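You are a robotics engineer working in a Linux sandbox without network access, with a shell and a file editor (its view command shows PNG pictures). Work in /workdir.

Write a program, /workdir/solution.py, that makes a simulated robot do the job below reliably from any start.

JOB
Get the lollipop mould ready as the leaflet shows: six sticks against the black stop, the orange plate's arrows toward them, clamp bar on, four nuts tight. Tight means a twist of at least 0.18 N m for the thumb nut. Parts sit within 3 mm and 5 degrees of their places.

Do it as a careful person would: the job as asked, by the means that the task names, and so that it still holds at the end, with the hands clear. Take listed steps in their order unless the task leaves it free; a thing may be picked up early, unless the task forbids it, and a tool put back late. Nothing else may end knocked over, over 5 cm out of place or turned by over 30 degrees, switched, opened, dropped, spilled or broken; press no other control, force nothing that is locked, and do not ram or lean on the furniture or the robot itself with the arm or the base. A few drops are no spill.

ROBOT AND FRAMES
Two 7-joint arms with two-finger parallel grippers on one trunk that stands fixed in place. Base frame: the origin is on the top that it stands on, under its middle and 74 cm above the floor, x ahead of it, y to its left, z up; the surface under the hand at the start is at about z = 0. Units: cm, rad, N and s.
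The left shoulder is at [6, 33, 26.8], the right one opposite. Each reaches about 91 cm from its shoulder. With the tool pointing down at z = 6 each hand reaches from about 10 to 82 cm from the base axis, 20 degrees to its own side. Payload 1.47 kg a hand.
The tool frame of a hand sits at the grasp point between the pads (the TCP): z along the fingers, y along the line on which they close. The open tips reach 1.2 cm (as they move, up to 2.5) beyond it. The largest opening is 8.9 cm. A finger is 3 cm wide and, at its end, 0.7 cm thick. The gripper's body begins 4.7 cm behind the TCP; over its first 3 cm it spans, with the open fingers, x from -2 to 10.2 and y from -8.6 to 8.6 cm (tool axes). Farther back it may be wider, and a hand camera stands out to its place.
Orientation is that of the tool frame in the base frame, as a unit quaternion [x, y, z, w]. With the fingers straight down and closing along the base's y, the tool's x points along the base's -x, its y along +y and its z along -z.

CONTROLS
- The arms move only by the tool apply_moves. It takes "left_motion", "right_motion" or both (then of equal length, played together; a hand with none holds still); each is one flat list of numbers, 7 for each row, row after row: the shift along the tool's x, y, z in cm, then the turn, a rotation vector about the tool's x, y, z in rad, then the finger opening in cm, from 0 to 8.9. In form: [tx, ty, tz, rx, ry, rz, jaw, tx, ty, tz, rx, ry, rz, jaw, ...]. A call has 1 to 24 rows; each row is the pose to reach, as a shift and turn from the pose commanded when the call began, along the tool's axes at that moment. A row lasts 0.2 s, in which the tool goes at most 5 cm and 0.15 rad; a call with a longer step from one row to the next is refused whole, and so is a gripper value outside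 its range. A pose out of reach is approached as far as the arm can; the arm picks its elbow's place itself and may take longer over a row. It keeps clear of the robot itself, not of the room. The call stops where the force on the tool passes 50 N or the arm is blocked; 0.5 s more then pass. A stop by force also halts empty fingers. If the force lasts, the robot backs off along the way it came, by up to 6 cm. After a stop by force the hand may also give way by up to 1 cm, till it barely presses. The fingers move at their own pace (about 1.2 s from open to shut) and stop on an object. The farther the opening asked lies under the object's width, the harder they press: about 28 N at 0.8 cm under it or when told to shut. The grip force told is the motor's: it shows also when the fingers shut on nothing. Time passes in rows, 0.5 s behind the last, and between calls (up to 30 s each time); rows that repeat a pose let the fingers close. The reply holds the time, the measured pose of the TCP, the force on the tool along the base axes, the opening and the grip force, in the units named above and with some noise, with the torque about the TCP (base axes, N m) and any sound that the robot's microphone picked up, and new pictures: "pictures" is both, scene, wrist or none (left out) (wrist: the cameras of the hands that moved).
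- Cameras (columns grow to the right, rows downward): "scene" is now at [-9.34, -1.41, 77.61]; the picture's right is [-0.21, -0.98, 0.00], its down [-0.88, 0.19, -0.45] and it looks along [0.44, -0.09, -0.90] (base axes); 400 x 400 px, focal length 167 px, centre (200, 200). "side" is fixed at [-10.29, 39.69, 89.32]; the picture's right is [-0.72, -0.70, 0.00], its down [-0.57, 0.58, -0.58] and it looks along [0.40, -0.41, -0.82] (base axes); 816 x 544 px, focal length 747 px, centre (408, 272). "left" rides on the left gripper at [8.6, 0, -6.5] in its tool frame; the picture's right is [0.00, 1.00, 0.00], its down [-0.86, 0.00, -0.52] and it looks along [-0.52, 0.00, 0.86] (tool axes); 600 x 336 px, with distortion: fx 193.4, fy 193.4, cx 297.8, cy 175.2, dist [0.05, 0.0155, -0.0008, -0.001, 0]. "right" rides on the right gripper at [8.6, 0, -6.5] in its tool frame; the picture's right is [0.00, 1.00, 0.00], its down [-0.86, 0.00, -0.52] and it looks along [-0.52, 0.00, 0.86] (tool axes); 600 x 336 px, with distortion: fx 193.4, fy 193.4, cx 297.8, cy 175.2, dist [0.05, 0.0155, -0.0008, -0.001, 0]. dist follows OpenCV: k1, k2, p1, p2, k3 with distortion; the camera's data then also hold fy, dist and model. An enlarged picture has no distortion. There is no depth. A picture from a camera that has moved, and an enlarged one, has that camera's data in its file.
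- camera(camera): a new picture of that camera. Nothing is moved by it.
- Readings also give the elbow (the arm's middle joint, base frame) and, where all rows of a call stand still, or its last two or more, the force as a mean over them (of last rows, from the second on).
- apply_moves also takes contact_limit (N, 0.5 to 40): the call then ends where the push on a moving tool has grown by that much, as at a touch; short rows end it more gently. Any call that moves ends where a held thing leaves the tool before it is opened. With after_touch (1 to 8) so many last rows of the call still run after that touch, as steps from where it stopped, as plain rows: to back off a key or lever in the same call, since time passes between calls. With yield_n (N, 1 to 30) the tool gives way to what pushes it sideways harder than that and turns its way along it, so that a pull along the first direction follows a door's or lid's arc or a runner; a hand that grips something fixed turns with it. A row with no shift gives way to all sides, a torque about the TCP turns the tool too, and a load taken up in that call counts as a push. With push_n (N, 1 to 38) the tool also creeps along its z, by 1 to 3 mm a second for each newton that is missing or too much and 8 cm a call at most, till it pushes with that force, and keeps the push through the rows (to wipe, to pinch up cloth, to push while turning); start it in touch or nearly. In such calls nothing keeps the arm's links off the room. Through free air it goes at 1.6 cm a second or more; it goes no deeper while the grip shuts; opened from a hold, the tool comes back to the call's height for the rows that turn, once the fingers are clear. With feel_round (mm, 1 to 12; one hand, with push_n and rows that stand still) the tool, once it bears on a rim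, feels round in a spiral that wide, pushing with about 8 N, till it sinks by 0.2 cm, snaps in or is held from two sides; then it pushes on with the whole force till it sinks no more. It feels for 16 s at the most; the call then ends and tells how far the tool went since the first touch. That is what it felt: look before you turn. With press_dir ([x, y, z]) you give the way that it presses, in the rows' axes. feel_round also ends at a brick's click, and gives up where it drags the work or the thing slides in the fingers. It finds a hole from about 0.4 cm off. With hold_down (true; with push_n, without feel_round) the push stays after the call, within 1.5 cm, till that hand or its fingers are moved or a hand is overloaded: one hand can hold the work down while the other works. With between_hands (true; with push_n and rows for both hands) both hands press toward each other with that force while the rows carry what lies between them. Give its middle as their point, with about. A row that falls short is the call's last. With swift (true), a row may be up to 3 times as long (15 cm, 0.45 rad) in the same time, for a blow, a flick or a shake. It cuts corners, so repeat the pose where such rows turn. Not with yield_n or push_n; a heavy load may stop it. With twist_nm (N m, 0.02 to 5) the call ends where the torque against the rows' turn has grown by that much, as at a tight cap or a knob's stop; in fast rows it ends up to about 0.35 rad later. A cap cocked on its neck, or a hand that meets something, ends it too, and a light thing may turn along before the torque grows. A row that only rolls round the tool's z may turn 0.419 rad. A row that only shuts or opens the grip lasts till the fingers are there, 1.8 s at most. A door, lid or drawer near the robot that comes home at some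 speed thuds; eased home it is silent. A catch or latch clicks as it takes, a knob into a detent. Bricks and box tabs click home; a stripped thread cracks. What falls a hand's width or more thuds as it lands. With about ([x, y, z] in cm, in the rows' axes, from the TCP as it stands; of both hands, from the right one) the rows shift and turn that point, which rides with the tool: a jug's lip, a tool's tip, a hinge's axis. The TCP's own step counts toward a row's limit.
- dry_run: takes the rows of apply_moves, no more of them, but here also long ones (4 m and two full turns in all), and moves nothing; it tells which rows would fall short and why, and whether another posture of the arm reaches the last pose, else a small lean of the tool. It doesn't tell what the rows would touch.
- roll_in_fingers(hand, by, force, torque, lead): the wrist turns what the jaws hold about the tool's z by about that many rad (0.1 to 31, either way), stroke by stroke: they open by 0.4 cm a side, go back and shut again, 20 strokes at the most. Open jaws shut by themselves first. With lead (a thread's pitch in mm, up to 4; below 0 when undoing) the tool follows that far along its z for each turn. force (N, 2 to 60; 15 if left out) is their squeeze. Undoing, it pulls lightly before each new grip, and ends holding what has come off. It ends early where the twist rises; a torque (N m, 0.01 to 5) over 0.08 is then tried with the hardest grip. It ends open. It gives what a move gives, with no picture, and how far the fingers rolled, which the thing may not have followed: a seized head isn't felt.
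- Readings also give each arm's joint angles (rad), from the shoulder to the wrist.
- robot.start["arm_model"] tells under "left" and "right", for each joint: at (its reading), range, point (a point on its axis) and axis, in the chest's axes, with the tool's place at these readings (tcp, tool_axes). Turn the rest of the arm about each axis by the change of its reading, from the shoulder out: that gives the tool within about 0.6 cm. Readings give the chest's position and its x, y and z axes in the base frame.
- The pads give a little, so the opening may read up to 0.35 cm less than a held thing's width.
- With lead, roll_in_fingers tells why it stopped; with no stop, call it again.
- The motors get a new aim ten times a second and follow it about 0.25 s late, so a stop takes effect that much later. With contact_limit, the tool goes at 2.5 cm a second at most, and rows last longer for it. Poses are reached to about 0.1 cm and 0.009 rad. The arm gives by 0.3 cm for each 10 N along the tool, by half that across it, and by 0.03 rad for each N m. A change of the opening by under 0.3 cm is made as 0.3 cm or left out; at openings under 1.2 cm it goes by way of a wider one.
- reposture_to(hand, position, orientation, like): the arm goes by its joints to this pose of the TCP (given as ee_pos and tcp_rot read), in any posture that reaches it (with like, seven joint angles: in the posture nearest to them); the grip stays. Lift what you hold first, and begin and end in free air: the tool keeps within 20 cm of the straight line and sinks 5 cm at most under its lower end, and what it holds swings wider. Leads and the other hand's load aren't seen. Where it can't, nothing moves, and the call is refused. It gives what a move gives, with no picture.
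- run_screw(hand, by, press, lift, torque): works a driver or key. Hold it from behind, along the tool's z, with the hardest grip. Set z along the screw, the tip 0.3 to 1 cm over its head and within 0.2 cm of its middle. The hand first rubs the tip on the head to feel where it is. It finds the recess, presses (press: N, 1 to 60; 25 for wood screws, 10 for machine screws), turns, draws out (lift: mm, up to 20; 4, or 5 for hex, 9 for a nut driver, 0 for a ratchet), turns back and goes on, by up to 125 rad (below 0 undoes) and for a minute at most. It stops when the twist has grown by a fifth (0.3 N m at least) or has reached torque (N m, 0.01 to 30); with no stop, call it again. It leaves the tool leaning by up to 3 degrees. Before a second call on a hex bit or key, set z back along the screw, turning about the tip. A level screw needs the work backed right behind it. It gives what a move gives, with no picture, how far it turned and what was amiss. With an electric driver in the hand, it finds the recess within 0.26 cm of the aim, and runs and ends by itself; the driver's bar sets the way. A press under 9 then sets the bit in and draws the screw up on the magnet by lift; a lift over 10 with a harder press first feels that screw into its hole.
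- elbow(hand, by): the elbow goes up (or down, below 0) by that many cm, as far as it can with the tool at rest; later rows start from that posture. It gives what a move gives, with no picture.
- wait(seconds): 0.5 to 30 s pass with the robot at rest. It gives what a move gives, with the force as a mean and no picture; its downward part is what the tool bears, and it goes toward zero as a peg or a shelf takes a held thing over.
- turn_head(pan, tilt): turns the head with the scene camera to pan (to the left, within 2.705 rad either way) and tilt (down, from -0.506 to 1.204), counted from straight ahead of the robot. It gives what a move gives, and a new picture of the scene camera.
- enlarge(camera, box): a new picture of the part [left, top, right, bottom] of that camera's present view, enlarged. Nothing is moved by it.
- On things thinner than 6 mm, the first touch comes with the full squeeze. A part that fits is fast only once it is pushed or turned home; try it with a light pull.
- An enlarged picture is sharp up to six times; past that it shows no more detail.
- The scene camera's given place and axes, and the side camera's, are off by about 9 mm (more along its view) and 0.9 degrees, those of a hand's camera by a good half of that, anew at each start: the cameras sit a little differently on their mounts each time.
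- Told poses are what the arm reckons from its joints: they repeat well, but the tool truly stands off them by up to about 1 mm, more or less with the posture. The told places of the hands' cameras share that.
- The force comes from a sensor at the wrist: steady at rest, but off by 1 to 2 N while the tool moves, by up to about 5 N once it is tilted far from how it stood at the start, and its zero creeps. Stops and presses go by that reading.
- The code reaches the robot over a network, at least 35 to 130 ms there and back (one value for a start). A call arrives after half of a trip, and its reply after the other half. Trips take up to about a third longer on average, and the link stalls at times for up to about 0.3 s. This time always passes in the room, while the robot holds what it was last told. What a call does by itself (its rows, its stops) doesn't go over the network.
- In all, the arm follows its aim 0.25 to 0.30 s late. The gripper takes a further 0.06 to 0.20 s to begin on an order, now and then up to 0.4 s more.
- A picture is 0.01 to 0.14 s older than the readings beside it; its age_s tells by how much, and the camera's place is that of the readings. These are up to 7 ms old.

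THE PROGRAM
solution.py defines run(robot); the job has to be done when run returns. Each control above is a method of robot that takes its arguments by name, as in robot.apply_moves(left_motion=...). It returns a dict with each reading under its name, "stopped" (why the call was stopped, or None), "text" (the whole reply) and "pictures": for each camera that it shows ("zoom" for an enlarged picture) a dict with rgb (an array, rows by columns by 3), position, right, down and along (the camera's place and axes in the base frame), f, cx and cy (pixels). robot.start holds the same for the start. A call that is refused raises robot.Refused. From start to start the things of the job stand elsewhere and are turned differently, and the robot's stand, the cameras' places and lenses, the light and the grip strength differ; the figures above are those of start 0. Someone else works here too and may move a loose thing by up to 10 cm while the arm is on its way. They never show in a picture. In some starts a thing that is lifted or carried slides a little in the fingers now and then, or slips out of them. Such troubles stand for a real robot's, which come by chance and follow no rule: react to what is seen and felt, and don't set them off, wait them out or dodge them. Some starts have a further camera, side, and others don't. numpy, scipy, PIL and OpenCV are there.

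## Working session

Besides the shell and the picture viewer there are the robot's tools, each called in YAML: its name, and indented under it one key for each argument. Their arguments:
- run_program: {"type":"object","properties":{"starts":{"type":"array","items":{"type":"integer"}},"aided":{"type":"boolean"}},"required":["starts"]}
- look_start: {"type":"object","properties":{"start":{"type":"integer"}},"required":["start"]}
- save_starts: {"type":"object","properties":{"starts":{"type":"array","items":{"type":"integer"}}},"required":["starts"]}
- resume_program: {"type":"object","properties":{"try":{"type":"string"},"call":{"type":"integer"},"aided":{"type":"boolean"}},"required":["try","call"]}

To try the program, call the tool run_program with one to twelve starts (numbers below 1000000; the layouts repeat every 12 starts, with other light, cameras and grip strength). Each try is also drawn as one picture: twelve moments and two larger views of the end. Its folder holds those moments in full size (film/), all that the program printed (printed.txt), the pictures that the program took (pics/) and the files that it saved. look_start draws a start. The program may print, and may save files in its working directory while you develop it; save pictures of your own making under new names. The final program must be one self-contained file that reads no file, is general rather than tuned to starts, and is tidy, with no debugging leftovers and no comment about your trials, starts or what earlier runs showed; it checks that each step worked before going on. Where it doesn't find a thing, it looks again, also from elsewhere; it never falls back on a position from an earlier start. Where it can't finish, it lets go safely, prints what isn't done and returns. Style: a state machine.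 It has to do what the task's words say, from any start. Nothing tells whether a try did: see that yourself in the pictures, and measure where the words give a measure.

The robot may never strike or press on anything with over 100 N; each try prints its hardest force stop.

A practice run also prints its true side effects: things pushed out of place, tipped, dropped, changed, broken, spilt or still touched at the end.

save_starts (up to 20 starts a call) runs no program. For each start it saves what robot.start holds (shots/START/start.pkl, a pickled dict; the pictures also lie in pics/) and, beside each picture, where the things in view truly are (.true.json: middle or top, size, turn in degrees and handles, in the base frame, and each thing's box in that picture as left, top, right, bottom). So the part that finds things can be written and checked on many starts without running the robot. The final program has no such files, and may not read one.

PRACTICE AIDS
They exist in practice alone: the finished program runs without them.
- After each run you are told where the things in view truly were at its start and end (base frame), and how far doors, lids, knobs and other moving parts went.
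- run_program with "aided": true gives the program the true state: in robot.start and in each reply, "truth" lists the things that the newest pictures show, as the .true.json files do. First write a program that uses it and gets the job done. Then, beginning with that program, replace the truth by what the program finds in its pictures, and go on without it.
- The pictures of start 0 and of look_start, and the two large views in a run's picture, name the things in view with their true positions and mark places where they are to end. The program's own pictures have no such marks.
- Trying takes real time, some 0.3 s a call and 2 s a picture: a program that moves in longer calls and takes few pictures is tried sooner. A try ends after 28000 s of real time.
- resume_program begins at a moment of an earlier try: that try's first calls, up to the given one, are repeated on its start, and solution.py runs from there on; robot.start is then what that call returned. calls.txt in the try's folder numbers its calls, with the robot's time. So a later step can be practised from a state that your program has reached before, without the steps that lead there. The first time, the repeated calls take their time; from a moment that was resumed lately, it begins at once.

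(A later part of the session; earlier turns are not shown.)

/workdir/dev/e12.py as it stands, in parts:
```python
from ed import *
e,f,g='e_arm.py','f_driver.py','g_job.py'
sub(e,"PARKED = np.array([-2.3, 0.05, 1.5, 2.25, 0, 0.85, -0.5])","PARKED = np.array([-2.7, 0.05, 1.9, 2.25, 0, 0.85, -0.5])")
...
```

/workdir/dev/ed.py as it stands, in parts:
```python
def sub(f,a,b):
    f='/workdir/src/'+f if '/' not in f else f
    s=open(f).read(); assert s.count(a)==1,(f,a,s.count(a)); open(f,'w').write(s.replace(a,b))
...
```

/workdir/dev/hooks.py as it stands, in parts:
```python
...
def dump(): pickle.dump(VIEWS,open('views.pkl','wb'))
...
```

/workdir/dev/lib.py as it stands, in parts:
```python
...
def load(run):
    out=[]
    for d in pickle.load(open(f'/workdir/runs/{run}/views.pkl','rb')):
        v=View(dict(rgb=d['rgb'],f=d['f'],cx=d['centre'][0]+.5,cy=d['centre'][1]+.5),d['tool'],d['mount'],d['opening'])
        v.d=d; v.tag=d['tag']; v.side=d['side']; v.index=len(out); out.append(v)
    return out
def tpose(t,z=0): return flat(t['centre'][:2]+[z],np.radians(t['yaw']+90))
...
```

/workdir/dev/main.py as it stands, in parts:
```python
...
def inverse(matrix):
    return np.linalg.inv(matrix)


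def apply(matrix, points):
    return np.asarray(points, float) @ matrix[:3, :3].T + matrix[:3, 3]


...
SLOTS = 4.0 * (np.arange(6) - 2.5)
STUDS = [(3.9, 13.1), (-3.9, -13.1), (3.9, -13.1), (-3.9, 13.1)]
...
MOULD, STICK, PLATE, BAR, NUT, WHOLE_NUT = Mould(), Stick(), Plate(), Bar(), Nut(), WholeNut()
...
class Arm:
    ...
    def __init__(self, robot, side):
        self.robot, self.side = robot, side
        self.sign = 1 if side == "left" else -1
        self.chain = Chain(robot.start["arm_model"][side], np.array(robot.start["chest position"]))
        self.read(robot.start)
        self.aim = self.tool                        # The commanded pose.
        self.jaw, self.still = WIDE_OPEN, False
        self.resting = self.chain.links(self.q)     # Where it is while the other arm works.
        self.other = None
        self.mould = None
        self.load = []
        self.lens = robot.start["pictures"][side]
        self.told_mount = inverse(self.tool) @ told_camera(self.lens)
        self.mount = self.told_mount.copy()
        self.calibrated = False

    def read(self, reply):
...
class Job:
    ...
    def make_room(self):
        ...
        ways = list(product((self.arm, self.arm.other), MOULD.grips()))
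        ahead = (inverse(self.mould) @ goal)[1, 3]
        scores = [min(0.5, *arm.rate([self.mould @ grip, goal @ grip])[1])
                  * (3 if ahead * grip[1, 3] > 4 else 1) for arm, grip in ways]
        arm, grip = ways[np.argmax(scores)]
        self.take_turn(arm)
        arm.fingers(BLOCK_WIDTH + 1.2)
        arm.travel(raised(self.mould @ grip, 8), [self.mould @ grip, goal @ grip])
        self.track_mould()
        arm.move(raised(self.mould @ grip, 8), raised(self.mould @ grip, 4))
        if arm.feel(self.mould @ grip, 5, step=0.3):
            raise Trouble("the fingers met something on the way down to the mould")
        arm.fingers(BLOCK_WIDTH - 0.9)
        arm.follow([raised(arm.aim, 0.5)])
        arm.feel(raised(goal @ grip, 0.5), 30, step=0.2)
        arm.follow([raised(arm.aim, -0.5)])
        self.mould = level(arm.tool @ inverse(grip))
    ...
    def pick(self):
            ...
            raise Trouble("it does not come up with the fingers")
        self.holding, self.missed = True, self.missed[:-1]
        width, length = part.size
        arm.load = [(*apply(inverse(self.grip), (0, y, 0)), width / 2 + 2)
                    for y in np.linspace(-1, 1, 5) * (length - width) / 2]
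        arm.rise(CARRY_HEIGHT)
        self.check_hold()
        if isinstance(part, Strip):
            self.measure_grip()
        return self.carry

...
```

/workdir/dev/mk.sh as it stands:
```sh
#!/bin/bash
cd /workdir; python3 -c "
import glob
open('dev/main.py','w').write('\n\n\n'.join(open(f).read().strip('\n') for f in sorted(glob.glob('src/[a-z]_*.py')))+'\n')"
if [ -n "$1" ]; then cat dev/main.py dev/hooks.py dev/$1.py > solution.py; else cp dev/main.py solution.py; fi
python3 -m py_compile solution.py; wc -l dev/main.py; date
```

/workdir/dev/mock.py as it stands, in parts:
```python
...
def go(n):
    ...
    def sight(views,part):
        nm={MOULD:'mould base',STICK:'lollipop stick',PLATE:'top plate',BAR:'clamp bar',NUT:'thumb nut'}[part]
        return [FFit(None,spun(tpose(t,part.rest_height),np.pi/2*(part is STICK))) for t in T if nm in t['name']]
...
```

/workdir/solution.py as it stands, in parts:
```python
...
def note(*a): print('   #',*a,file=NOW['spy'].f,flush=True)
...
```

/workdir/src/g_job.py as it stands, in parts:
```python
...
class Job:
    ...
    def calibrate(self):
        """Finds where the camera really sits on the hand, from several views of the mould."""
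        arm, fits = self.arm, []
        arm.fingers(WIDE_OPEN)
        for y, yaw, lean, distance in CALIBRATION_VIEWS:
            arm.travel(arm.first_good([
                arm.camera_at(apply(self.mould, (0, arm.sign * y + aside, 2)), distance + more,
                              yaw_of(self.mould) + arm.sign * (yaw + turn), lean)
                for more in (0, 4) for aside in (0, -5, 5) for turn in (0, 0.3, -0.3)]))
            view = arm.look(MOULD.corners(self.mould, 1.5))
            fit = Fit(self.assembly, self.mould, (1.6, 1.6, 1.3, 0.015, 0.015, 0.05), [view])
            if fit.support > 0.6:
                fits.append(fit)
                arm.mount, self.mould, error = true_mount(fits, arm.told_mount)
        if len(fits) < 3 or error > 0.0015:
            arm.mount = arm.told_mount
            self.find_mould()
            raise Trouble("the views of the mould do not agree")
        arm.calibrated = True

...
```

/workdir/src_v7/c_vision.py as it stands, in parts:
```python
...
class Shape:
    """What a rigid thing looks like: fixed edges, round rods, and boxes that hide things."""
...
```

```bash
cd /workdir && grep -H "# mount" runs/036_start*/trace.txt runs/045_start*/trace.txt | sed 's/runs\///; s/\/trace.txt: *# mount//' | cut -c1-140; grep -n "def true_mount" -A48 src/c_vision.py; grep "fit mould\|fit assembly" runs/036_start190/trace.txt | cut -c1-130 | head -40
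```

```text
036_start123 [ 0.42 -0.46  1.38] [-4.16  0.3   3.43] [14.41, -11.19, -0.05] y-2.0 p-0.000 r-0.001
036_start123 [0.37 0.38 0.5 ] [ -0.13 -10.61  -3.88] [17.35, -9.26, 0.09] y11.0 p-0.000 r-0.001
036_start124 [-0.53 -0.15 -0.56] [-10.64  -1.89  -4.02] [19.03, -13.48, 0.02] y-2.3 p-0.000 r-0.000
036_start124 [-0.   -0.29 -0.16] [ 0.43 -7.01 -0.38] [20.8, -12.09, 0.04] y9.7 p-0.001 r-0.001
036_start125 [-0.17 -0.54  0.44] [ 0.19 -0.85 -5.39] [15.59, -3.91, 0.02] y5.6 p0.002 r-0.000
036_start125 [-0.63 -0.36 -0.35] [ 3.1   5.09 -0.29] [15.58, -3.98, -0.04] y5.5 p-0.001 r-0.000
036_start130 [-0.22  0.25 -0.26] [9.65 3.08 0.45] [19.95, 14.75, 0.01] y-5.5 p0.000 r-0.000
036_start130 [-0.45  0.72  0.69] [ -4.   -17.13   0.57] [19.94, 12.67, 0.01] y-15.3 p-0.000 r-0.000
036_start135 [ 0.21 -0.35 -0.16] [ 3.31  1.9  -1.37] [14.41, -11.24, -0.05] y-2.0 p-0.000 r-0.000
036_start135 [-0.2   0.42 -0.34] [-4.95  7.52  7.28] [17.38, -9.02, -0.0] y11.7 p-0.001 r-0.001
036_start136 [ 0.74 -0.34 -0.16] [-1.02  5.89 -4.15] [19.05, -13.44, -0.0] y-2.3 p-0.001 r-0.000
036_start136 [-0.36 -0.36 -0.02] [-4.2  11.23  3.99] [20.15, -11.86, -0.0] y9.2 p-0.001 r0.001
036_start142 [ 0.28 -0.4  -0.34] [ 1.52  5.45 -3.17] [19.92, 14.77, -0.0] y-5.4 p-0.000 r0.000
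036_start142 [ 0.25 -0.08  0.3 ] [ 6.06 -1.84  8.49] [20.47, 12.88, -0.01] y-15.3 p0.000 r-0.001
036_start154 [-0.29 -0.64  1.08] [-2.12 -2.57  9.03] [19.95, 14.72, -0.05] y-5.7 p-0.001 r-0.000
036_start154 [ 0.45 -0.45  0.13] [-6.78  0.73  9.79] [19.86, 13.78, -0.05] y-9.8 p-0.001 r-0.000
036_start166 [-0.25 -0.35  0.25] [ 4.5  -6.15  0.25] [19.92, 14.81, -0.03] y-5.5 p0.001 r-0.000
036_start166 [ 0.65 -0.06  0.56] [ 2.74 -5.41 -4.42] [20.01, 12.78, -0.03] y-13.4 p-0.001 r-0.001
036_start178 [ 0.27 -0.16  0.43] [  1.72 -13.74   2.5 ] [19.95, 14.73, 0.02] y-5.7 p-0.000 r0.001
036_start178 [-0.41 -0.1   0.16] [-5.53 -8.04  1.58] [20.0, 12.61, -0.03] y-15.4 p0.000 r-0.000
036_start190 [-0.45 -0.03 -0.13] [-1.82  4.75 21.82] [19.9, 14.86, 0.14] y-5.8 p0.003 r-0.001
036_start190 [-0.36  0.32 -0.01] [-0.94  3.94 -3.66] [21.37, 11.95, 0.09] y-9.3 p0.001 r0.000
036_start202 [-0.49  0.05  1.14] [-8.1  -1.26 -6.9 ] [19.89, 14.8, -0.08] y-5.3 p-0.001 r-0.001
036_start202 [0.36 0.1  0.01] [ 3.49 -0.95  4.61] [19.83, 12.57, 0.03] y-14.2 p-0.000 r-0.001
045_start100 [0.07 0.66 0.2 ] [-3.64  2.22  5.48] [19.0, -13.43, 0.0] y-2.2 p-0.000 r-0.001
045_start108 [-0.02 -0.17 -0.02] [-3.87 11.77 -0.14] [18.61, -8.53, -0.01] y-1.3 p0.000 r0.001
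045_start123 [ 0.37 -0.4   1.35] [-1.76  2.44  1.53] [14.42, -11.18, -0.02] y-1.8 p-0.001 r-0.001
045_start124 [-0.51 -0.16 -0.48] [-10.31  -2.53  -3.12] [19.0, -13.46, -0.07] y-2.3 p-0.000 r-0.000
045_start130 [-0.19  0.26 -0.26] [11.36  1.29 -0.48] [19.93, 14.74, 0.0] y-5.4 p-0.001 r-0.000
045_start135 [ 0.23 -0.33 -0.21] [ 3.07  1.62 -1.92] [14.4, -11.22, 0.01] y-2.0 p-0.000 r-0.001
045_start154 [-0.35 -0.6   1.06] [-1.05 -0.03  7.94] [19.97, 14.72, -0.02] y-5.6 p-0.001 r-0.000
045_start166 [-0.3  -0.31  0.23] [ 5.84 -4.33 -3.47] [19.92, 14.82, -0.01] y-5.3 p0.001 r-0.000
045_start190 [-0.43 -0.05 -0.08] [-2.54  4.15 23.15] [19.9, 14.9, 0.11] y-5.8 p0.004 r-0.002
045_start202 [-0.46  0.1   1.02] [-7.33 -2.53 -2.9 ] [19.9, 14.81, 0.04] y-5.6 p-0.001 r-0.001
045_start96 [0.13 0.16 1.56] [-1.75  1.23  8.21] [18.52, -8.55, 0.03] y-1.7 p-0.001 r-0.001
045_start99 [ 0.03 -0.31 -0.02] [ 0.61  2.52 11.88] [14.4, -11.24, 0.01] y-2.0 p-0.000 r-0.004
257:def true_mount(fits, told):
258-    """The camera's pose on the hand and the mould's pose that agree with all single-view fits."""
259-    sights = []
260-    for fit in fits:
261-        view = fit.views[0]
262-        points = fit.samples(view)[0][::4]
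263-        sights.append((view.tool, apply(inverse(fit.place), points),
264-                       unit(apply(inverse(view.camera), points))))
265-    guess = flat((*fits[0].place[:2, 3], 0), yaw_of(fits[0].place))
266-    spread = np.array([0.6, 0.6, 1, 0.01, 0.01, 0.01, 9, 9, 0.05, 0.002, 0.002, 1])
267-
268-    def poses(x):
269-        return told @ pose(x[:3], x[3:6]), guess @ pose(x[6:9], x[9:])
270-
271-    def misfit(x):
272-        mount, place = poses(x)
273-        errors = [unit(apply(inverse(tool @ mount) @ place, points)) - rays
274-                  for tool, points, rays in sights]
275-        return np.r_[np.vstack(errors).ravel() / 0.005, x / spread]
276-
277-    result = least_squares(misfit, np.zeros(12), x_scale=spread)
278-    return (*poses(result.x), 0.005 * np.sqrt(np.mean(result.fun[:-12] ** 2)))
279-
280-
281-def best_fit(shape, guess, usual, unusual, views, hidden_by=(), floor=-np.inf):
282-    """The fit within the usual spread, unless one within the unusual spread is clearly better.
283-
284-    The shape's origin cannot lie under the floor.  Only its small ends tell where a stick is
285-    along its axis, so it is also tried at every place there.
286-    """
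287-    def fitted(start, spread):
288-        fit = Fit(shape, start, spread, views, hidden_by)
289-        fit.support *= fit.place[2, 3] > floor - 0.4
290-        return fit
291-
292-    def better(fit, starts, spread, clearly):
293-        if fit.support + clearly >= 1:
294-            return fit
295-        other = max((fitted(start, spread) for start in starts), key=lambda other: other.support)
296-        return other if other.support > fit.support + clearly else fit
297-
298-    margin = 0.1 if len(views) == 1 else 0.03
299-    higher = raised(guess, max(0, floor + 0.7 * unusual[2] - guess[2, 3]))
300-    fit = better(fitted(guess, usual), [higher], unusual, 0.11 if shape is STICK else margin)
301-    if shape is STICK:
302-        fit = better(fit, [fit.place @ pose((0, y, 0)) for y in np.arange(-2, 2.1, 0.25)],
303-                     np.minimum(unusual, (0.05, 0.15, 0.1, 0.02, 0, 0.01)), margin)
304-    return fit
305-
   # fit mould [2] sup 0.88 [19.92, 15.18, 0.07] y-4.7 p-0.009 r-0.009
   # fit mould [3] sup 0.88 [19.57, 15.34, -0.03] y-4.8 p0.002 r0.009
   # fit mould [4] sup 0.93 [20.01, 14.98, -0.0] y-5.1 p0.005 r-0.004
   # fit mould [5] sup 0.89 [19.94, 14.77, -0.02] y-5.7 p0.002 r-0.004
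   # fit mould [8] sup 0.92 [19.96, 14.96, 0.2] y-5.6 p0.003 r-0.000 d [0.4, 1.0, 0.6, 2.7, 0.5, 3.2]
   # fit mould [9] sup 0.90 [21.43, 12.13, 0.18] y-9.4 p0.002 r-0.001 d [-1.0, 2.6, 1.6, 2.1, 0.6, -7.0]
   # fit mould [17] sup 0.88 [21.35, 11.94, 0.13] y-9.5 p-0.001 r-0.004 d [-0.5, -2.0, -0.5, -1.2, 4.3, -2.1]
   # fit assembly [23] sup 0.84 [21.32, 11.92, 0.12] y-9.5 p-0.002 r-0.003 d [-0.3, -0.3, -0.1, -1.6, 3.3, 0.4]
   # fit assembly [29] sup 0.86 [21.3, 12.07, 0.17] y-9.6 p0.002 r-0.003 d [-0.4, 1.5, 0.4, 2.4, 2.7, -1.7]
   # fit assembly [35] sup 0.84 [21.31, 12.07, 0.13] y-9.6 p0.004 r-0.003 d [0.1, 0.0, -0.4, 3.5, 2.7, -0.2]
   # fit assembly [41] sup 0.83 [21.25, 12.06, 0.17] y-9.6 p0.003 r-0.003 d [-0.6, -0.2, 0.4, 2.5, 3.0, 0.5]
   # fit assembly [47] sup 0.76 [21.3, 11.96, 0.2] y-9.4 p-0.002 r-0.004 d [0.7, -0.9, 0.3, -1.6, 3.9, 2.7]
   # fit assembly [50] sup 0.81 [21.07, 12.26, -0.01] y-9.7 p-0.003 r-0.003
   # fit assembly [51] sup 0.84 [21.56, 12.25, -0.12] y-9.6 p-0.004 r0.002
   # fit assembly [52] sup 0.83 [21.4, 11.99, -0.01] y-9.6 p-0.003 r0.004
   # fit assembly [53] sup 0.81 [21.33, 11.95, 0.07] y-9.4 p0.003 r0.003
   # fit assembly [60] sup 0.80 [21.37, 11.94, 0.07] y-9.3 p-0.000 r-0.000 d [-0.0, -0.1, -0.2, -0.4, 0.2, 0.8]
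   # fit assembly [63] sup 0.86 [21.39, 11.97, 0.06] y-9.2 p-0.001 r-0.003 d [0.2, 0.3, -0.1, -1.3, 2.9, 1.9]
   # fit assembly [72] sup 0.88 [21.4, 11.99, 0.12] y-9.3 p0.000 r-0.001 d [0.1, 0.2, 0.6, 0.4, 1.1, -2.5]
   # fit assembly [75] sup 0.84 [21.41, 11.98, 0.09] y-9.2 p-0.000 r-0.002 d [0.1, -0.1, -0.2, -0.2, 2.0, 1.9]
   # fit assembly [81] sup 0.86 [21.3, 11.97, 0.25] y-9.6 p-0.001 r-0.007 d [-1.1, -0.3, 1.6, -0.6, 7.1, -6.3]
   # fit assembly [89] sup 0.88 [21.35, 11.87, 0.17] y-9.5 p-0.002 r-0.001 d [0.7, -0.9, -0.9, -1.6, 0.8, 1.4]
   # fit assembly [97] sup 0.82 [21.48, 11.8, 0.29] y-9.2 p-0.003 r-0.002 d [1.4, -0.5, 1.3, -2.7, 1.8, 5.3]
   # fit assembly [99] sup 0.87 [21.49, 11.83, 0.3] y-9.0 p-0.002 r-0.002 d [0.1, 0.2, 0.1, -1.8, 1.8, 3.4]
   # fit assembly [101] sup 0.78 [21.48, 11.95, 0.33] y-8.8 p-0.001 r-0.001 d [-0.4, 1.2, 0.2, -1.2, 0.7, 3.3]
   # fit assembly [133] sup 0.91 [21.59, 12.08, 0.18] y-8.8 p-0.002 r-0.001 d [1.0, 1.4, -1.5, -2.2, 0.7, -0.2]
   # fit assembly [143] sup 0.82 [21.56, 12.21, 0.23] y-9.1 p0.000 r-0.001 d [-0.6, 1.3, 0.5, 0.2, 1.4, -4.0]
```

```bash
cd /workdir && cat > /tmp/c1.py <<'E'
import re,glob,numpy as np
rows=[]
for f in sorted(glob.glob('runs/03[16]_start*/trace.txt')+glob.glob('runs/030_start*/trace.txt')):
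    side=None; cal={}; errs={'L':[],'R':[]}; mz={'L':[],'R':[]}; tag=''
    for l in open(f):
        m=re.match(r'\d+ [\d.]+ \w+ ([LR])\d',l)
        if m: side=m[1]
        if l.startswith('=='): tag=l
        if '# mount' in l:
            cal[side]=float(re.findall(r'\[([^\]]*)\]',l)[2].split(',')[2])
        if '# part in tool' in l and 'nut' in tag and 'true (' in l:
            a=re.findall(r'\[([^\]]*)\]',l); e=np.array(eval(a[0]))-np.array(eval(a[1])); errs[side].append(e)
        if '# fit assembly' in l and ' d [' in l and 'nut' in tag:
            mz[side].append(float(re.findall(r'\[([^\]]*)\]',l)[1].split(',')[2]))
    for s in cal:
        if errs[s]:
            e=np.median(errs[s],0); rows.append((cal[s],*e,np.median(mz[s]))); print(f[5:-10],s,cal[s],np.round(e,2),np.round(np.median(mz[s]),2),len(errs[s]))
r=np.array(rows); print(np.corrcoef(r.T).round(2)); print(r.mean(0).round(3), r.std(0).round(3)); print(np.polyfit(r[:,0],r[:,3],1),np.polyfit(r[:,0],r[:,4],1))
E
python3 /tmp/c1.py; grep -n "STUD_TOP =" src/*.py; sed -n '/^class Nut/,/^class Whole/p' src/d_parts.py
```

```text
031_start100 L -0.09 [-0.    0.06  0.03] -0.08 4
031_start101 L 0.02 [-0.03  0.01  0.03] 0.02 4
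031_start102 L 0.0 [ 0.02  0.06 -0.03] 0.04 4
031_start103 L 0.02 [-0.03 -0.01 -0.02] 0.02 4
031_start105 L 0.01 [ 0.13 -0.02 -0.02] -0.04 4
031_start80 L -0.01 [-0.04 -0.02  0.03] -0.0 4
031_start94 L 0.06 [ 0.04  0.02 -0.03] 0.04 4
031_start95 L -0.02 [0.02 0.02 0.03] 0.02 4
031_start96 L 0.01 [ 0.04  0.   -0.01] 0.02 4
031_start97 L -0.02 [ 0.12 -0.01  0.02] 0.0 4
031_start98 L 0.05 [ 0.06  0.02 -0.05] 0.01 4
031_start99 L 0.02 [ 0.06 -0.01  0.01] 0.02 4
036_start123 L -0.05 [-0.    0.02  0.04] -0.07 4
036_start124 L 0.02 [ 0.05  0.03 -0.01] 0.02 4
036_start125 L 0.02 [-0.08 -0.02  0.04] 0.0 4
036_start130 L 0.01 [ 0.02 -0.02  0.01] 0.01 4
036_start135 L -0.05 [ 0.06  0.   -0.03] -0.06 4
036_start136 L -0.0 [ 0.04 -0.04  0.02] -0.0 4
036_start142 L -0.0 [0.01 0.02 0.04] 0.01 4
036_start154 L -0.05 [ 0.06 -0.04  0.05] -0.06 4
036_start166 L -0.03 [-0.07 -0.02  0.04] 0.03 4
036_start178 L 0.02 [ 0.05 -0.   -0.03] 0.06 4
036_start190 L 0.14 [ 0.01  0.   -0.19] 0.25 7
036_start202 L -0.08 [-0.   -0.03  0.05] -0.06 4
[[ 1.    0.06  0.02 -0.77  0.87]
 [ 0.06  1.   -0.   -0.25 -0.11]
 [ 0.02 -0.    1.   -0.21  0.06]
 [-0.77 -0.25 -0.21  1.   -0.77]
 [ 0.87 -0.11  0.06 -0.77  1.  ]]
[ 0.     0.022  0.001 -0.     0.007] [0.047 0.049 0.025 0.05  0.064]
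[-8.17049808e-01 -4.16666667e-04] [1.19061303 0.00729167]
src/d_parts.py:7:STUD_TOP = 3.9
class Nut(Part):
    name, colour, least_score, least_support, room = "nut", "brass", 0.35, 0.45, 1.3
    turns, shifts = np.radians(np.arange(0, 360, 15)), np.linspace(-0.8, 0.8, 9)
    holds = [(lean, 0) for lean in (0, -0.3, 0.3, -0.5, 0.5)]
    in_hand = (0.15, 0.3, 0.01, 0, 0, 0), (0.2, 1.0, 0.5, 0.15, 0, 0)

    def __init__(self):
        edges = [circle((0, 0, 1.5), 1.2, 40), circle((0, 0, 1.5), 0.33, 20)]
        super().__init__((2.5, 2.5), 0, 1.5, edges, boxes=[((-1.1, -1.1, 0), (1.1, 1.1, 1.45))])


class WholeNut(Shape):
```

```bash
cd /workdir/dev && cat lib.py; sed -n '/^class View/,/^def true_mount/p' ../src/c_vision.py | head -230
```

```text
import sys,pickle,glob,time,os
sys.path[:0]=['/workdir/dev']
exec(''.join(open(f).read() for f in sorted(glob.glob('/workdir/src/[a-z]_*.py'))))
from mont import mont
np.set_printoptions(precision=3,suppress=True,linewidth=200)
def load(run):
    out=[]
    for d in pickle.load(open(f'/workdir/runs/{run}/views.pkl','rb')):
        v=View(dict(rgb=d['rgb'],f=d['f'],cx=d['centre'][0]+.5,cy=d['centre'][1]+.5),d['tool'],d['mount'],d['opening'])
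        v.d=d; v.tag=d['tag']; v.side=d['side']; v.index=len(out); out.append(v)
    return out
def tpose(t,z=0): return flat(t['centre'][:2]+[z],np.radians(t['yaw']+90))
def draw(v,items,scale=1.0,hidden=()):
    im=cv2.resize(v.rgb,None,fx=scale,fy=scale,interpolation=cv2.INTER_CUBIC)
    for sh,pl in items:
        rows=sh.outline(apply(inverse(pl),v.camera[:3,3]));P=apply(pl,rows[:,:3]);P=P[v.shows(P,sh.solid(pl)+list(hidden))]
        for u in v.project(P): cv2.circle(im,tuple(np.round(((u+0.5)*scale-0.5)*8).astype(int).tolist()),6,(255,0,0),-1,cv2.LINE_AA,3)
    return im
class View:
    """An enlarged picture of a hand's camera, with the tool's pose at that time."""

    def __init__(self, picture, tool, mount, opening):
        self.rgb, self.focal = picture["rgb"], picture["f"]
        self.centre = np.array([picture["cx"], picture["cy"]]) - 0.5
        self.size = np.array(self.rgb.shape[1::-1])
        self.tool, self.mount, self.opening = tool, mount, opening
        self.tone = cv2.GaussianBlur(self.rgb.astype(np.float32) / 255, (0, 0), 0.8)
        tip, inner = fingertip(opening), opening / 2 - 0.1
        self.screens = [(tool, (-4, -6, -15), (4, 6, -4.3))]
        for side in (-1, 1):
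            for thickness, end in ((1.1, tip + 0.1), (3.0, tip - 2.6)):
                y = sorted([side * inner, side * (inner + thickness)])
                self.screens.append((tool, (-1.7, y[0], -5), (1.7, y[1], end)))

    @property
    def camera(self):
        return self.tool @ self.mount

    @cached_property
    def things(self):
        """How little each pixel looks like bare table."""
        return colours(self.rgb)["any"]

    def project(self, points):
        local = apply(inverse(self.camera), points)
        return self.focal * local[..., :2] / np.maximum(local[..., 2:], 0.1) + self.centre

    def shows(self, points, boxes=()):
        """Which points lie in the picture, with no finger or box (pose, low, high) before them."""
        pixels = self.project(points)
        shown = np.all((pixels > 3) & (pixels < self.size - 4), -1)
        for frame, low, high in [*self.screens, *boxes]:
            eye = apply(inverse(frame), self.camera[:3, 3])
            rays = apply(inverse(frame), points) - eye + 1e-9
            a, b = (np.array(low) - eye) / rays, (np.array(high) - eye) / rays
            enter, leave = np.minimum(a, b).max(-1), np.maximum(a, b).min(-1)
            shown &= ~((enter < np.minimum(leave, 0.995) - 0.002) & (leave > 0))
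        return shown

    def plan(self, low, high, height, scale):
        """The level patch between two corners seen from straight above, and what of it shows."""
        x, y = (np.arange(a, b, 1 / scale) for a, b in zip(low, high))
        points = np.stack(np.broadcast_arrays(x[None], y[:, None], height), -1)
        pixels = self.project(points).astype(np.float32)
        return cv2.remap(self.rgb, pixels, None, cv2.INTER_LINEAR), self.shows(points), points

    def edge_strength(self, pixels, normals, reach):
        """Contrast across each normal, at every half pixel out to the reach."""
        steps = np.arange(-reach - 0.5, reach + 0.6, 0.5)
        across = pixels[:, None] + steps[None, :, None] * normals[:, None]
        sideways = normals[:, None, ::-1] * (-1, 1)
        tones = np.mean([sample(self.tone, across + k * sideways) for k in (-1.5, 0, 1.5)], 0)
        brightness = tones.mean((1, 2))[:, None] + 0.02
        return np.linalg.norm(tones[:, 2:] - tones[:, :-2], axis=-1) / (2 * np.sqrt(brightness))


def taken_up(views, points):
    """Which points may lie in some thing, as no view shows bare table through them."""
    taken = np.ones(points.shape[:-1], bool)
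    for view in views:
        column, row = np.moveaxis(np.clip(view.project(points) + 0.5, 0, view.size - 1), -1, 0)
        taken &= ~view.shows(points) | (view.things[row.astype(int), column.astype(int)] > 0.5)
    return taken


def line(a, b, spacing=0.5):
    """Edge samples: rows of a point and the edge's direction there."""
    a, b = np.array(a, float), np.array(b, float)
    count = max(2, round(np.linalg.norm(b - a) / spacing))
    shares = (np.arange(count)[:, None] + 0.5) / count
    return np.c_[a + (b - a) * shares, np.tile(unit(b - a), (count, 1))]


def circle(centre, radius, count, span=np.pi):
    angles = span * (2 * (np.arange(count) + 0.5) / count - 1)
    out = np.c_[np.cos(angles), np.sin(angles), 0 * angles]
    return np.c_[np.array(centre) + radius * out, np.cross((0, 0, 1), out)]


def rectangle(x, y, z, spacings=(0.25, 0.6)):
    return np.vstack([line((x[0], end, z), (x[1], end, z), spacings[0]) for end in y]
                     + [line((side, y[0], z), (side, y[1], z), spacings[1]) for side in x])


def moved(rows, by):
    return np.c_[apply(by, rows[:, :3]), rows[:, 3:] @ by[:3, :3].T]


class Shape:
    """What a rigid thing looks like: fixed edges, round rods, and boxes that hide things."""

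    def __init__(self, edges, rods=(), boxes=()):
        self.edges, self.rods, self.boxes = np.vstack(edges), list(rods), list(boxes)

    def joined(self, other, place):
        return Shape([self.edges, moved(other.edges, place)],
                     self.rods + [(moved(axis, place), radius) for axis, radius in other.rods],
                     self.boxes + other.solid(place))

    def outline(self, eye):
        """The edges, with the rods' outlines as they are seen from the eye."""
        rows = [self.edges]
        for axis, radius in self.rods:
            side = np.cross(axis[:, 3:], eye - axis[:, :3])
            lift = np.minimum(radius / np.linalg.norm(side, axis=1, keepdims=True), 1)
            toward = lift * np.cross(unit(side), axis[:, 3:])
            aside = np.sqrt(1 - lift ** 2) * unit(side)
            rows += [np.c_[axis[:, :3] + radius * (toward + sign * aside), axis[:, 3:]]
                     for sign in (-1, 1)]
        return np.vstack(rows)

    def solid(self, place):
        return [(place @ frame, low, high) for frame, low, high in self.boxes]

    def height_at(self, points, spare=0.0):
        """How high the boxes stand at or just beside each point."""
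        heights = np.zeros(points.shape[:-1])
        for frame, low, high in self.boxes:
            local = apply(inverse(frame), points)[..., :2]
            inside = np.all((local + spare > low[:2]) & (local - spare < high[:2]), -1)
            heights = np.maximum(heights, inside * (frame[2, 3] + high[2]))
        return heights


class Fit:
    """Moves a shape, within a spread of its guessed pose, onto the edges in some views.

    The spread is the doubt in x, y, z and in the turns about them, in the shape's own axes.
    The support is the share of the visible outline that ends up on an edge.
    """

    def __init__(self, shape, guess, spread, views, hidden_by=()):
        self.shape, self.views, self.hidden_by = shape, views, list(hidden_by)
        self.guess, self.spread = guess, np.array(spread) + 1e-6
        self.change, self.support = np.zeros(6), 0.0
        for share in (1, 0.5, 0.25):
            self.search(share)
        for reach in (4, 3, 2, 2):
            self.polish(reach)

    @property
    def place(self):
        return self.guess @ pose(self.change[:3], self.change[3:])

    def samples(self, view):
        """The visible outline: its points, their normals in the picture, and how they shift."""
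        place = self.place
        relative = inverse(view.camera) @ place
        rows = self.shape.outline(inverse(relative)[:3, 3])
        rows = rows[view.shows(apply(place, rows[:, :3]), self.shape.solid(place) + self.hidden_by)]
        points, directions = np.split(moved(rows, relative), 2, 1)
        plane = np.cross(points, directions)
        plane /= np.linalg.norm(plane[:, :2], axis=1, keepdims=True)
        slope = view.focal * plane / points[:, 2:] @ relative[:3, :3]
        return (apply(place, rows[:, :3]), plane[:, :2], np.c_[slope, np.cross(rows[:, :3], slope)])

    def probe(self, reach=None, share=1):
        """The contrast across every sample, out to the reach or as far as the spread goes."""
        found = [self.samples(view) for view in self.views]
        shifts = np.vstack([entry[2] for entry in found])
        if reach is None:
            sway = np.linalg.norm(shifts * self.spread * share, axis=1)
            reach = int(np.clip(1.3 * np.percentile(np.r_[sway, 0], 90), 2, 80))
        strength = np.vstack([view.edge_strength(view.project(points), normals, reach)
                              for view, (points, normals, _) in zip(self.views, found)])
        return strength, shifts, reach

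    def search(self, share):
        """Tries many changes at once and keeps the one that puts most samples on edges."""
        strength, shifts, reach = self.probe(share=share)
        if reach <= 2 or len(strength) < 10:
            return
        merit = maximum_filter1d(strength / (strength + 0.04), 1 + 2 * (reach // 5), axis=1)
        merit = gaussian_filter1d(merit, 1 + reach / 6, axis=1)
        tries = np.random.default_rng(0).uniform(-1, 1, (3000, 6)) * self.spread * share
        tries[0] = 0
        columns = np.clip(np.rint(2 * (tries @ shifts.T + reach)), 0, 4 * reach).astype(int)
        self.change += tries[np.argmax(merit[np.arange(len(merit)), columns].mean(1))]

    def polish(self, reach):
        """Robust least squares on the nearest clear edge of each sample."""
        strength, shifts, _ = self.probe(reach)
        self.support = 0.0
        if len(strength) < 10:
            return
        steps = np.linspace(-reach, reach, strength.shape[1])
        best = 1 + np.argmax((strength * np.exp(-0.5 * (steps / reach) ** 2))[:, 1:-1], 1)
        before, peak, after = (strength[np.arange(len(best)), best + k] for k in (-1, 0, 1))
        bend = np.minimum(before - 2 * peak + after, -1e-9)
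        offsets = steps[best] + 0.5 * np.clip(0.5 * (before - after) / bend, -1, 1)
        clear = ramp(peak, 0.01, 0.025) * (np.abs(offsets) < reach - 0.1)
        step = np.zeros(6)
        for _ in range(6):
            weights = clear / (1 + ((offsets - shifts @ step) / (reach / 4)) ** 2)
            normal = shifts.T @ (weights[:, None] * shifts) + np.diag(self.spread ** -2)
            step = np.linalg.solve(normal, shifts.T @ (weights * offsets)
                                   - self.change * self.spread ** -2)
        self.change += step
        self.support = np.mean(clear * ramp(np.abs(offsets - shifts @ step), 1.5, 0.7))


def true_mount(fits, told):
```

```bash
cd /workdir/dev && cat > c2.py <<'E'
from lib import *
import inspect
src=open('/workdir/src/c_vision.py').read()
code=src[src.index('def true_mount'):src.index('def best_fit')]
def variant(z,mz=1):
    g=dict(globals()); exec(code.replace('9, 9, 0.05,',f'9, 9, {z},').replace('0.6, 0.6, 1,',f'0.6, 0.6, {mz},'),g); return g['true_mount']
VAR={z:variant(z) for z in (0.05,0.03,0.02,0.01,0.003)}
class F(Fit):
    def __init__(s,shape,place,v): s.shape=shape; s.views=[v]; s.hidden_by=[]; s.guess=place; s.change=np.zeros(6)
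res={z:{} for z in VAR}
for run in sorted(os.path.basename(p) for p in glob.glob('/workdir/runs/03[16]_start*')):
    V=load(run)
    for side in ('left','right'):
        cal=[v for v in V if v.side==side and v.tag.endswith('calibrate')][:4]
        if len(cal)<4: continue
        fits=[]
        for v in cal:
            f=v.d['fits'][0]
            sh=MOULD if f['shape'] is None else Shape([f['shape'][0]],*f['shape'][1:])
            fits.append(F(sh,f['place'],v))
        for z,fn in VAR.items():
            mount,mould,err=fn(fits,cal[0].d['told'])
            held=None
            for v in V:
                if v.side!=side or v.index<=cal[-1].index or 'best' not in v.d or not v.d['truth']: continue
                b=v.d['best'][-1]; P=v.tool@mount@inverse(v.camera)@b['place']
                T=v.d['truth']
                if v.tag.endswith('measure_grip'):
                    key={'nut':'thumb nut','stick':'lollipop stick'}.get(b['name'],b['name'])
                    c=[t for t in T if key.split()[-1] in t['name'] and 'rest' not in t['name']]
                    if not c: continue
                    part={'nut':NUT,'stick':STICK,PLATE.name:PLATE,BAR.name:BAR}[b['name']]
                    mid=apply(P,(0,0,part.middle)); t=min(c,key=lambda t:np.linalg.norm(t['centre']-mid))
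                    held=(b['name'],mid-t['centre'])
                elif v.tag.endswith('track_mould') and held:
                    m=[t for t in T if 'mould base' in t['name']]
                    if not m: continue
                    M=tpose(m[0]); n=v.tag.split(':')[0]
                    at={'nut':lambda:(*STUDS[int(n[-1])-1],3.6),'stick':lambda:(0,SLOTS[int(n[-1])-1],2)}.get(held[0],lambda:(0,0,2))()
                    e=apply(P,at)-apply(M,at)
                    res[z].setdefault(held[0],[]).append((*(e-held[1])[:2],held[1][2],e[2],run,side)); held=None
pickle.dump(res,open('/tmp/c2.pkl','wb'))
for z in res:
    for k,r in res[z].items():
        a=np.array([x[:4] for x in r],float); a[:,:2]-=np.median(a[:,:2],0)
        lat=np.hypot(a[:,0],a[:,1])
        print(z,k,len(a),'lat rms %.3f p95 %.3f'%(np.sqrt(np.mean(lat**2)),np.percentile(lat,95)),'held z mean %.3f sd %.3f max %.3f'%(a[:,2].mean(),a[:,2].std(),np.abs(a[:,2]).max()),'mould z sd %.3f'%a[:,3].std())
E
time python3 c2.py
```

```text
0.05 stick 144 lat rms 0.088 p95 0.146 held z mean -0.032 sd 0.080 max 0.230 mould z sd 0.050
0.05 nut 99 lat rms 0.121 p95 0.196 held z mean 0.004 sd 0.064 max 0.241 mould z sd 0.081
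0.05 orange plate 24 lat rms 0.078 p95 0.132 held z mean -0.008 sd 0.060 max 0.138 mould z sd 0.055
0.05 clamp bar 24 lat rms 0.125 p95 0.231 held z mean 0.023 sd 0.082 max 0.221 mould z sd 0.057
0.03 stick 144 lat rms 0.087 p95 0.146 held z mean -0.032 sd 0.071 max 0.193 mould z sd 0.030
0.03 nut 99 lat rms 0.121 p95 0.196 held z mean 0.002 sd 0.048 max 0.174 mould z sd 0.062
0.03 orange plate 24 lat rms 0.078 p95 0.136 held z mean -0.004 sd 0.042 max 0.094 mould z sd 0.037
0.03 clamp bar 24 lat rms 0.126 p95 0.231 held z mean 0.027 sd 0.076 max 0.226 mould z sd 0.039
0.02 stick 144 lat rms 0.087 p95 0.146 held z mean -0.031 sd 0.069 max 0.197 mould z sd 0.022
0.02 nut 99 lat rms 0.121 p95 0.195 held z mean 0.001 sd 0.044 max 0.143 mould z sd 0.054
0.02 orange plate 24 lat rms 0.078 p95 0.140 held z mean -0.001 sd 0.032 max 0.063 mould z sd 0.028
0.02 clamp bar 24 lat rms 0.126 p95 0.232 held z mean 0.030 sd 0.075 max 0.230 mould z sd 0.030
0.01 stick 144 lat rms 0.087 p95 0.146 held z mean -0.031 sd 0.069 max 0.200 mould z sd 0.019
0.01 nut 99 lat rms 0.121 p95 0.195 held z mean 0.001 sd 0.043 max 0.121 mould z sd 0.049
0.01 orange plate 24 lat rms 0.078 p95 0.143 held z mean 0.001 sd 0.027 max 0.061 mould z sd 0.025
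0.01 clamp bar 24 lat rms 0.126 p95 0.232 held z mean 0.032 sd 0.077 max 0.233 mould z sd 0.025
0.003 stick 144 lat rms 0.087 p95 0.146 held z mean -0.031 sd 0.069 max 0.202 mould z sd 0.018
0.003 nut 99 lat rms 0.121 p95 0.195 held z mean 0.001 sd 0.043 max 0.113 mould z sd 0.048
0.003 orange plate 24 lat rms 0.079 p95 0.144 held z mean 0.002 sd 0.027 max 0.066 mould z sd 0.025
0.003 clamp bar 24 lat rms 0.126 p95 0.232 held z mean 0.033 sd 0.078 max 0.234 mould z sd 0.025
real	0m14.341s
user	0m17.779s
sys	0m1.770s
```

```bash
cd /workdir/dev && python3 - <<'E'
from ed import *
sub('c_vision.py','9, 9, 0.05, 0.002','9, 9, 0.015, 0.002')
s=open('c2.py').read()
s=s.replace("9, 9, 0.05,'","9, 9, 0.015,'").replace("(0.05,0.03,0.02,0.01,0.003)","(0.05,0.015)").replace("            held=None\n            for v in V:","            ERR.setdefault(z,[]).append(err); held=None\n            for v in V:").replace("res={z","ERR={};res={z")+"\nprint({z:np.sort(e)[-4:]*1e3 for z,e in ERR.items()})\n"
open('c2.py','w').write(s)
E
python3 c2.py | tail -5; cd .. && dev/mk.sh && awk 'length>100' solution.py; cd dev && timeout 560 python3 mock.py 0 3 4 10 2>&1 | tail -12
```

```text
0.015 stick 144 lat rms 0.087 p95 0.146 held z mean -0.031 sd 0.069 max 0.199 mould z sd 0.020
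0.015 nut 99 lat rms 0.121 p95 0.195 held z mean 0.001 sd 0.044 max 0.130 mould z sd 0.051
0.015 orange plate 24 lat rms 0.078 p95 0.141 held z mean 0.000 sd 0.029 max 0.056 mould z sd 0.025
0.015 clamp bar 24 lat rms 0.126 p95 0.232 held z mean 0.031 sd 0.076 max 0.231 mould z sd 0.027
{0.05: array([0.57 , 0.638, 0.648, 0.9  ]), 0.015: array([0.572, 0.648, 0.697, 1.056])}
1871 dev/main.py
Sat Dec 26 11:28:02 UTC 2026
The mould is ready.
0 sim 796 cpu 9 {'r': 37, 'a': 391, 'short': 0} sL sL sL sL sL sL oR cR0.5 nL [L4.9] nL [L3.0] nL [L4.9] nL-0.3 [L4.9]
The mould is ready.
3 sim 811 cpu 8 {'r': 36, 'a': 412, 'short': 0} room -4.2->0.9 [3.  2.5] 0.24 sL sL sL sL sL sL oR cR nL [L4.9] nL [L3.3] nL-0.3 [L4.9] nL-0.3 [L3.8]
The mould is ready.
4 sim 804 cpu 9 {'r': 37, 'a': 397, 'short': 4} room -2.9->1.7 [2. 1.] 0.24 sL sL sL sL sL sL oR cR nL [L4.9] nL [L3.8] nL [L4.9] nL-0.3 [L4.9]
The mould is ready.
10 sim 853 cpu 14 {'r': 39, 'a': 410, 'short': 2} room -1.4->1.6 [ 1.5 -0.5] -0.12 sL sL sL sL sL0.3 sL0.3 oR0.3 cR0.5 nL-0.3 [L4.9] nL-0.3 [L4.9] nL-0.5 [L4.9] nL0.3 nL-0.3 [R3.8]
```

```bash
cd /workdir/dev && python3 - <<'E'
from ed import *
sub('g_job.py','error > 0.0015','error > 0.002')
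E
cd .. && dev/mk.sh && cp solution.py solution_v046.py && tail -3 solution.py && grep -c "note(" solution.py
```

```text
1871 dev/main.py
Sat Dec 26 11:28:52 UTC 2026

def run(robot):
    Job(robot).run()
0
```

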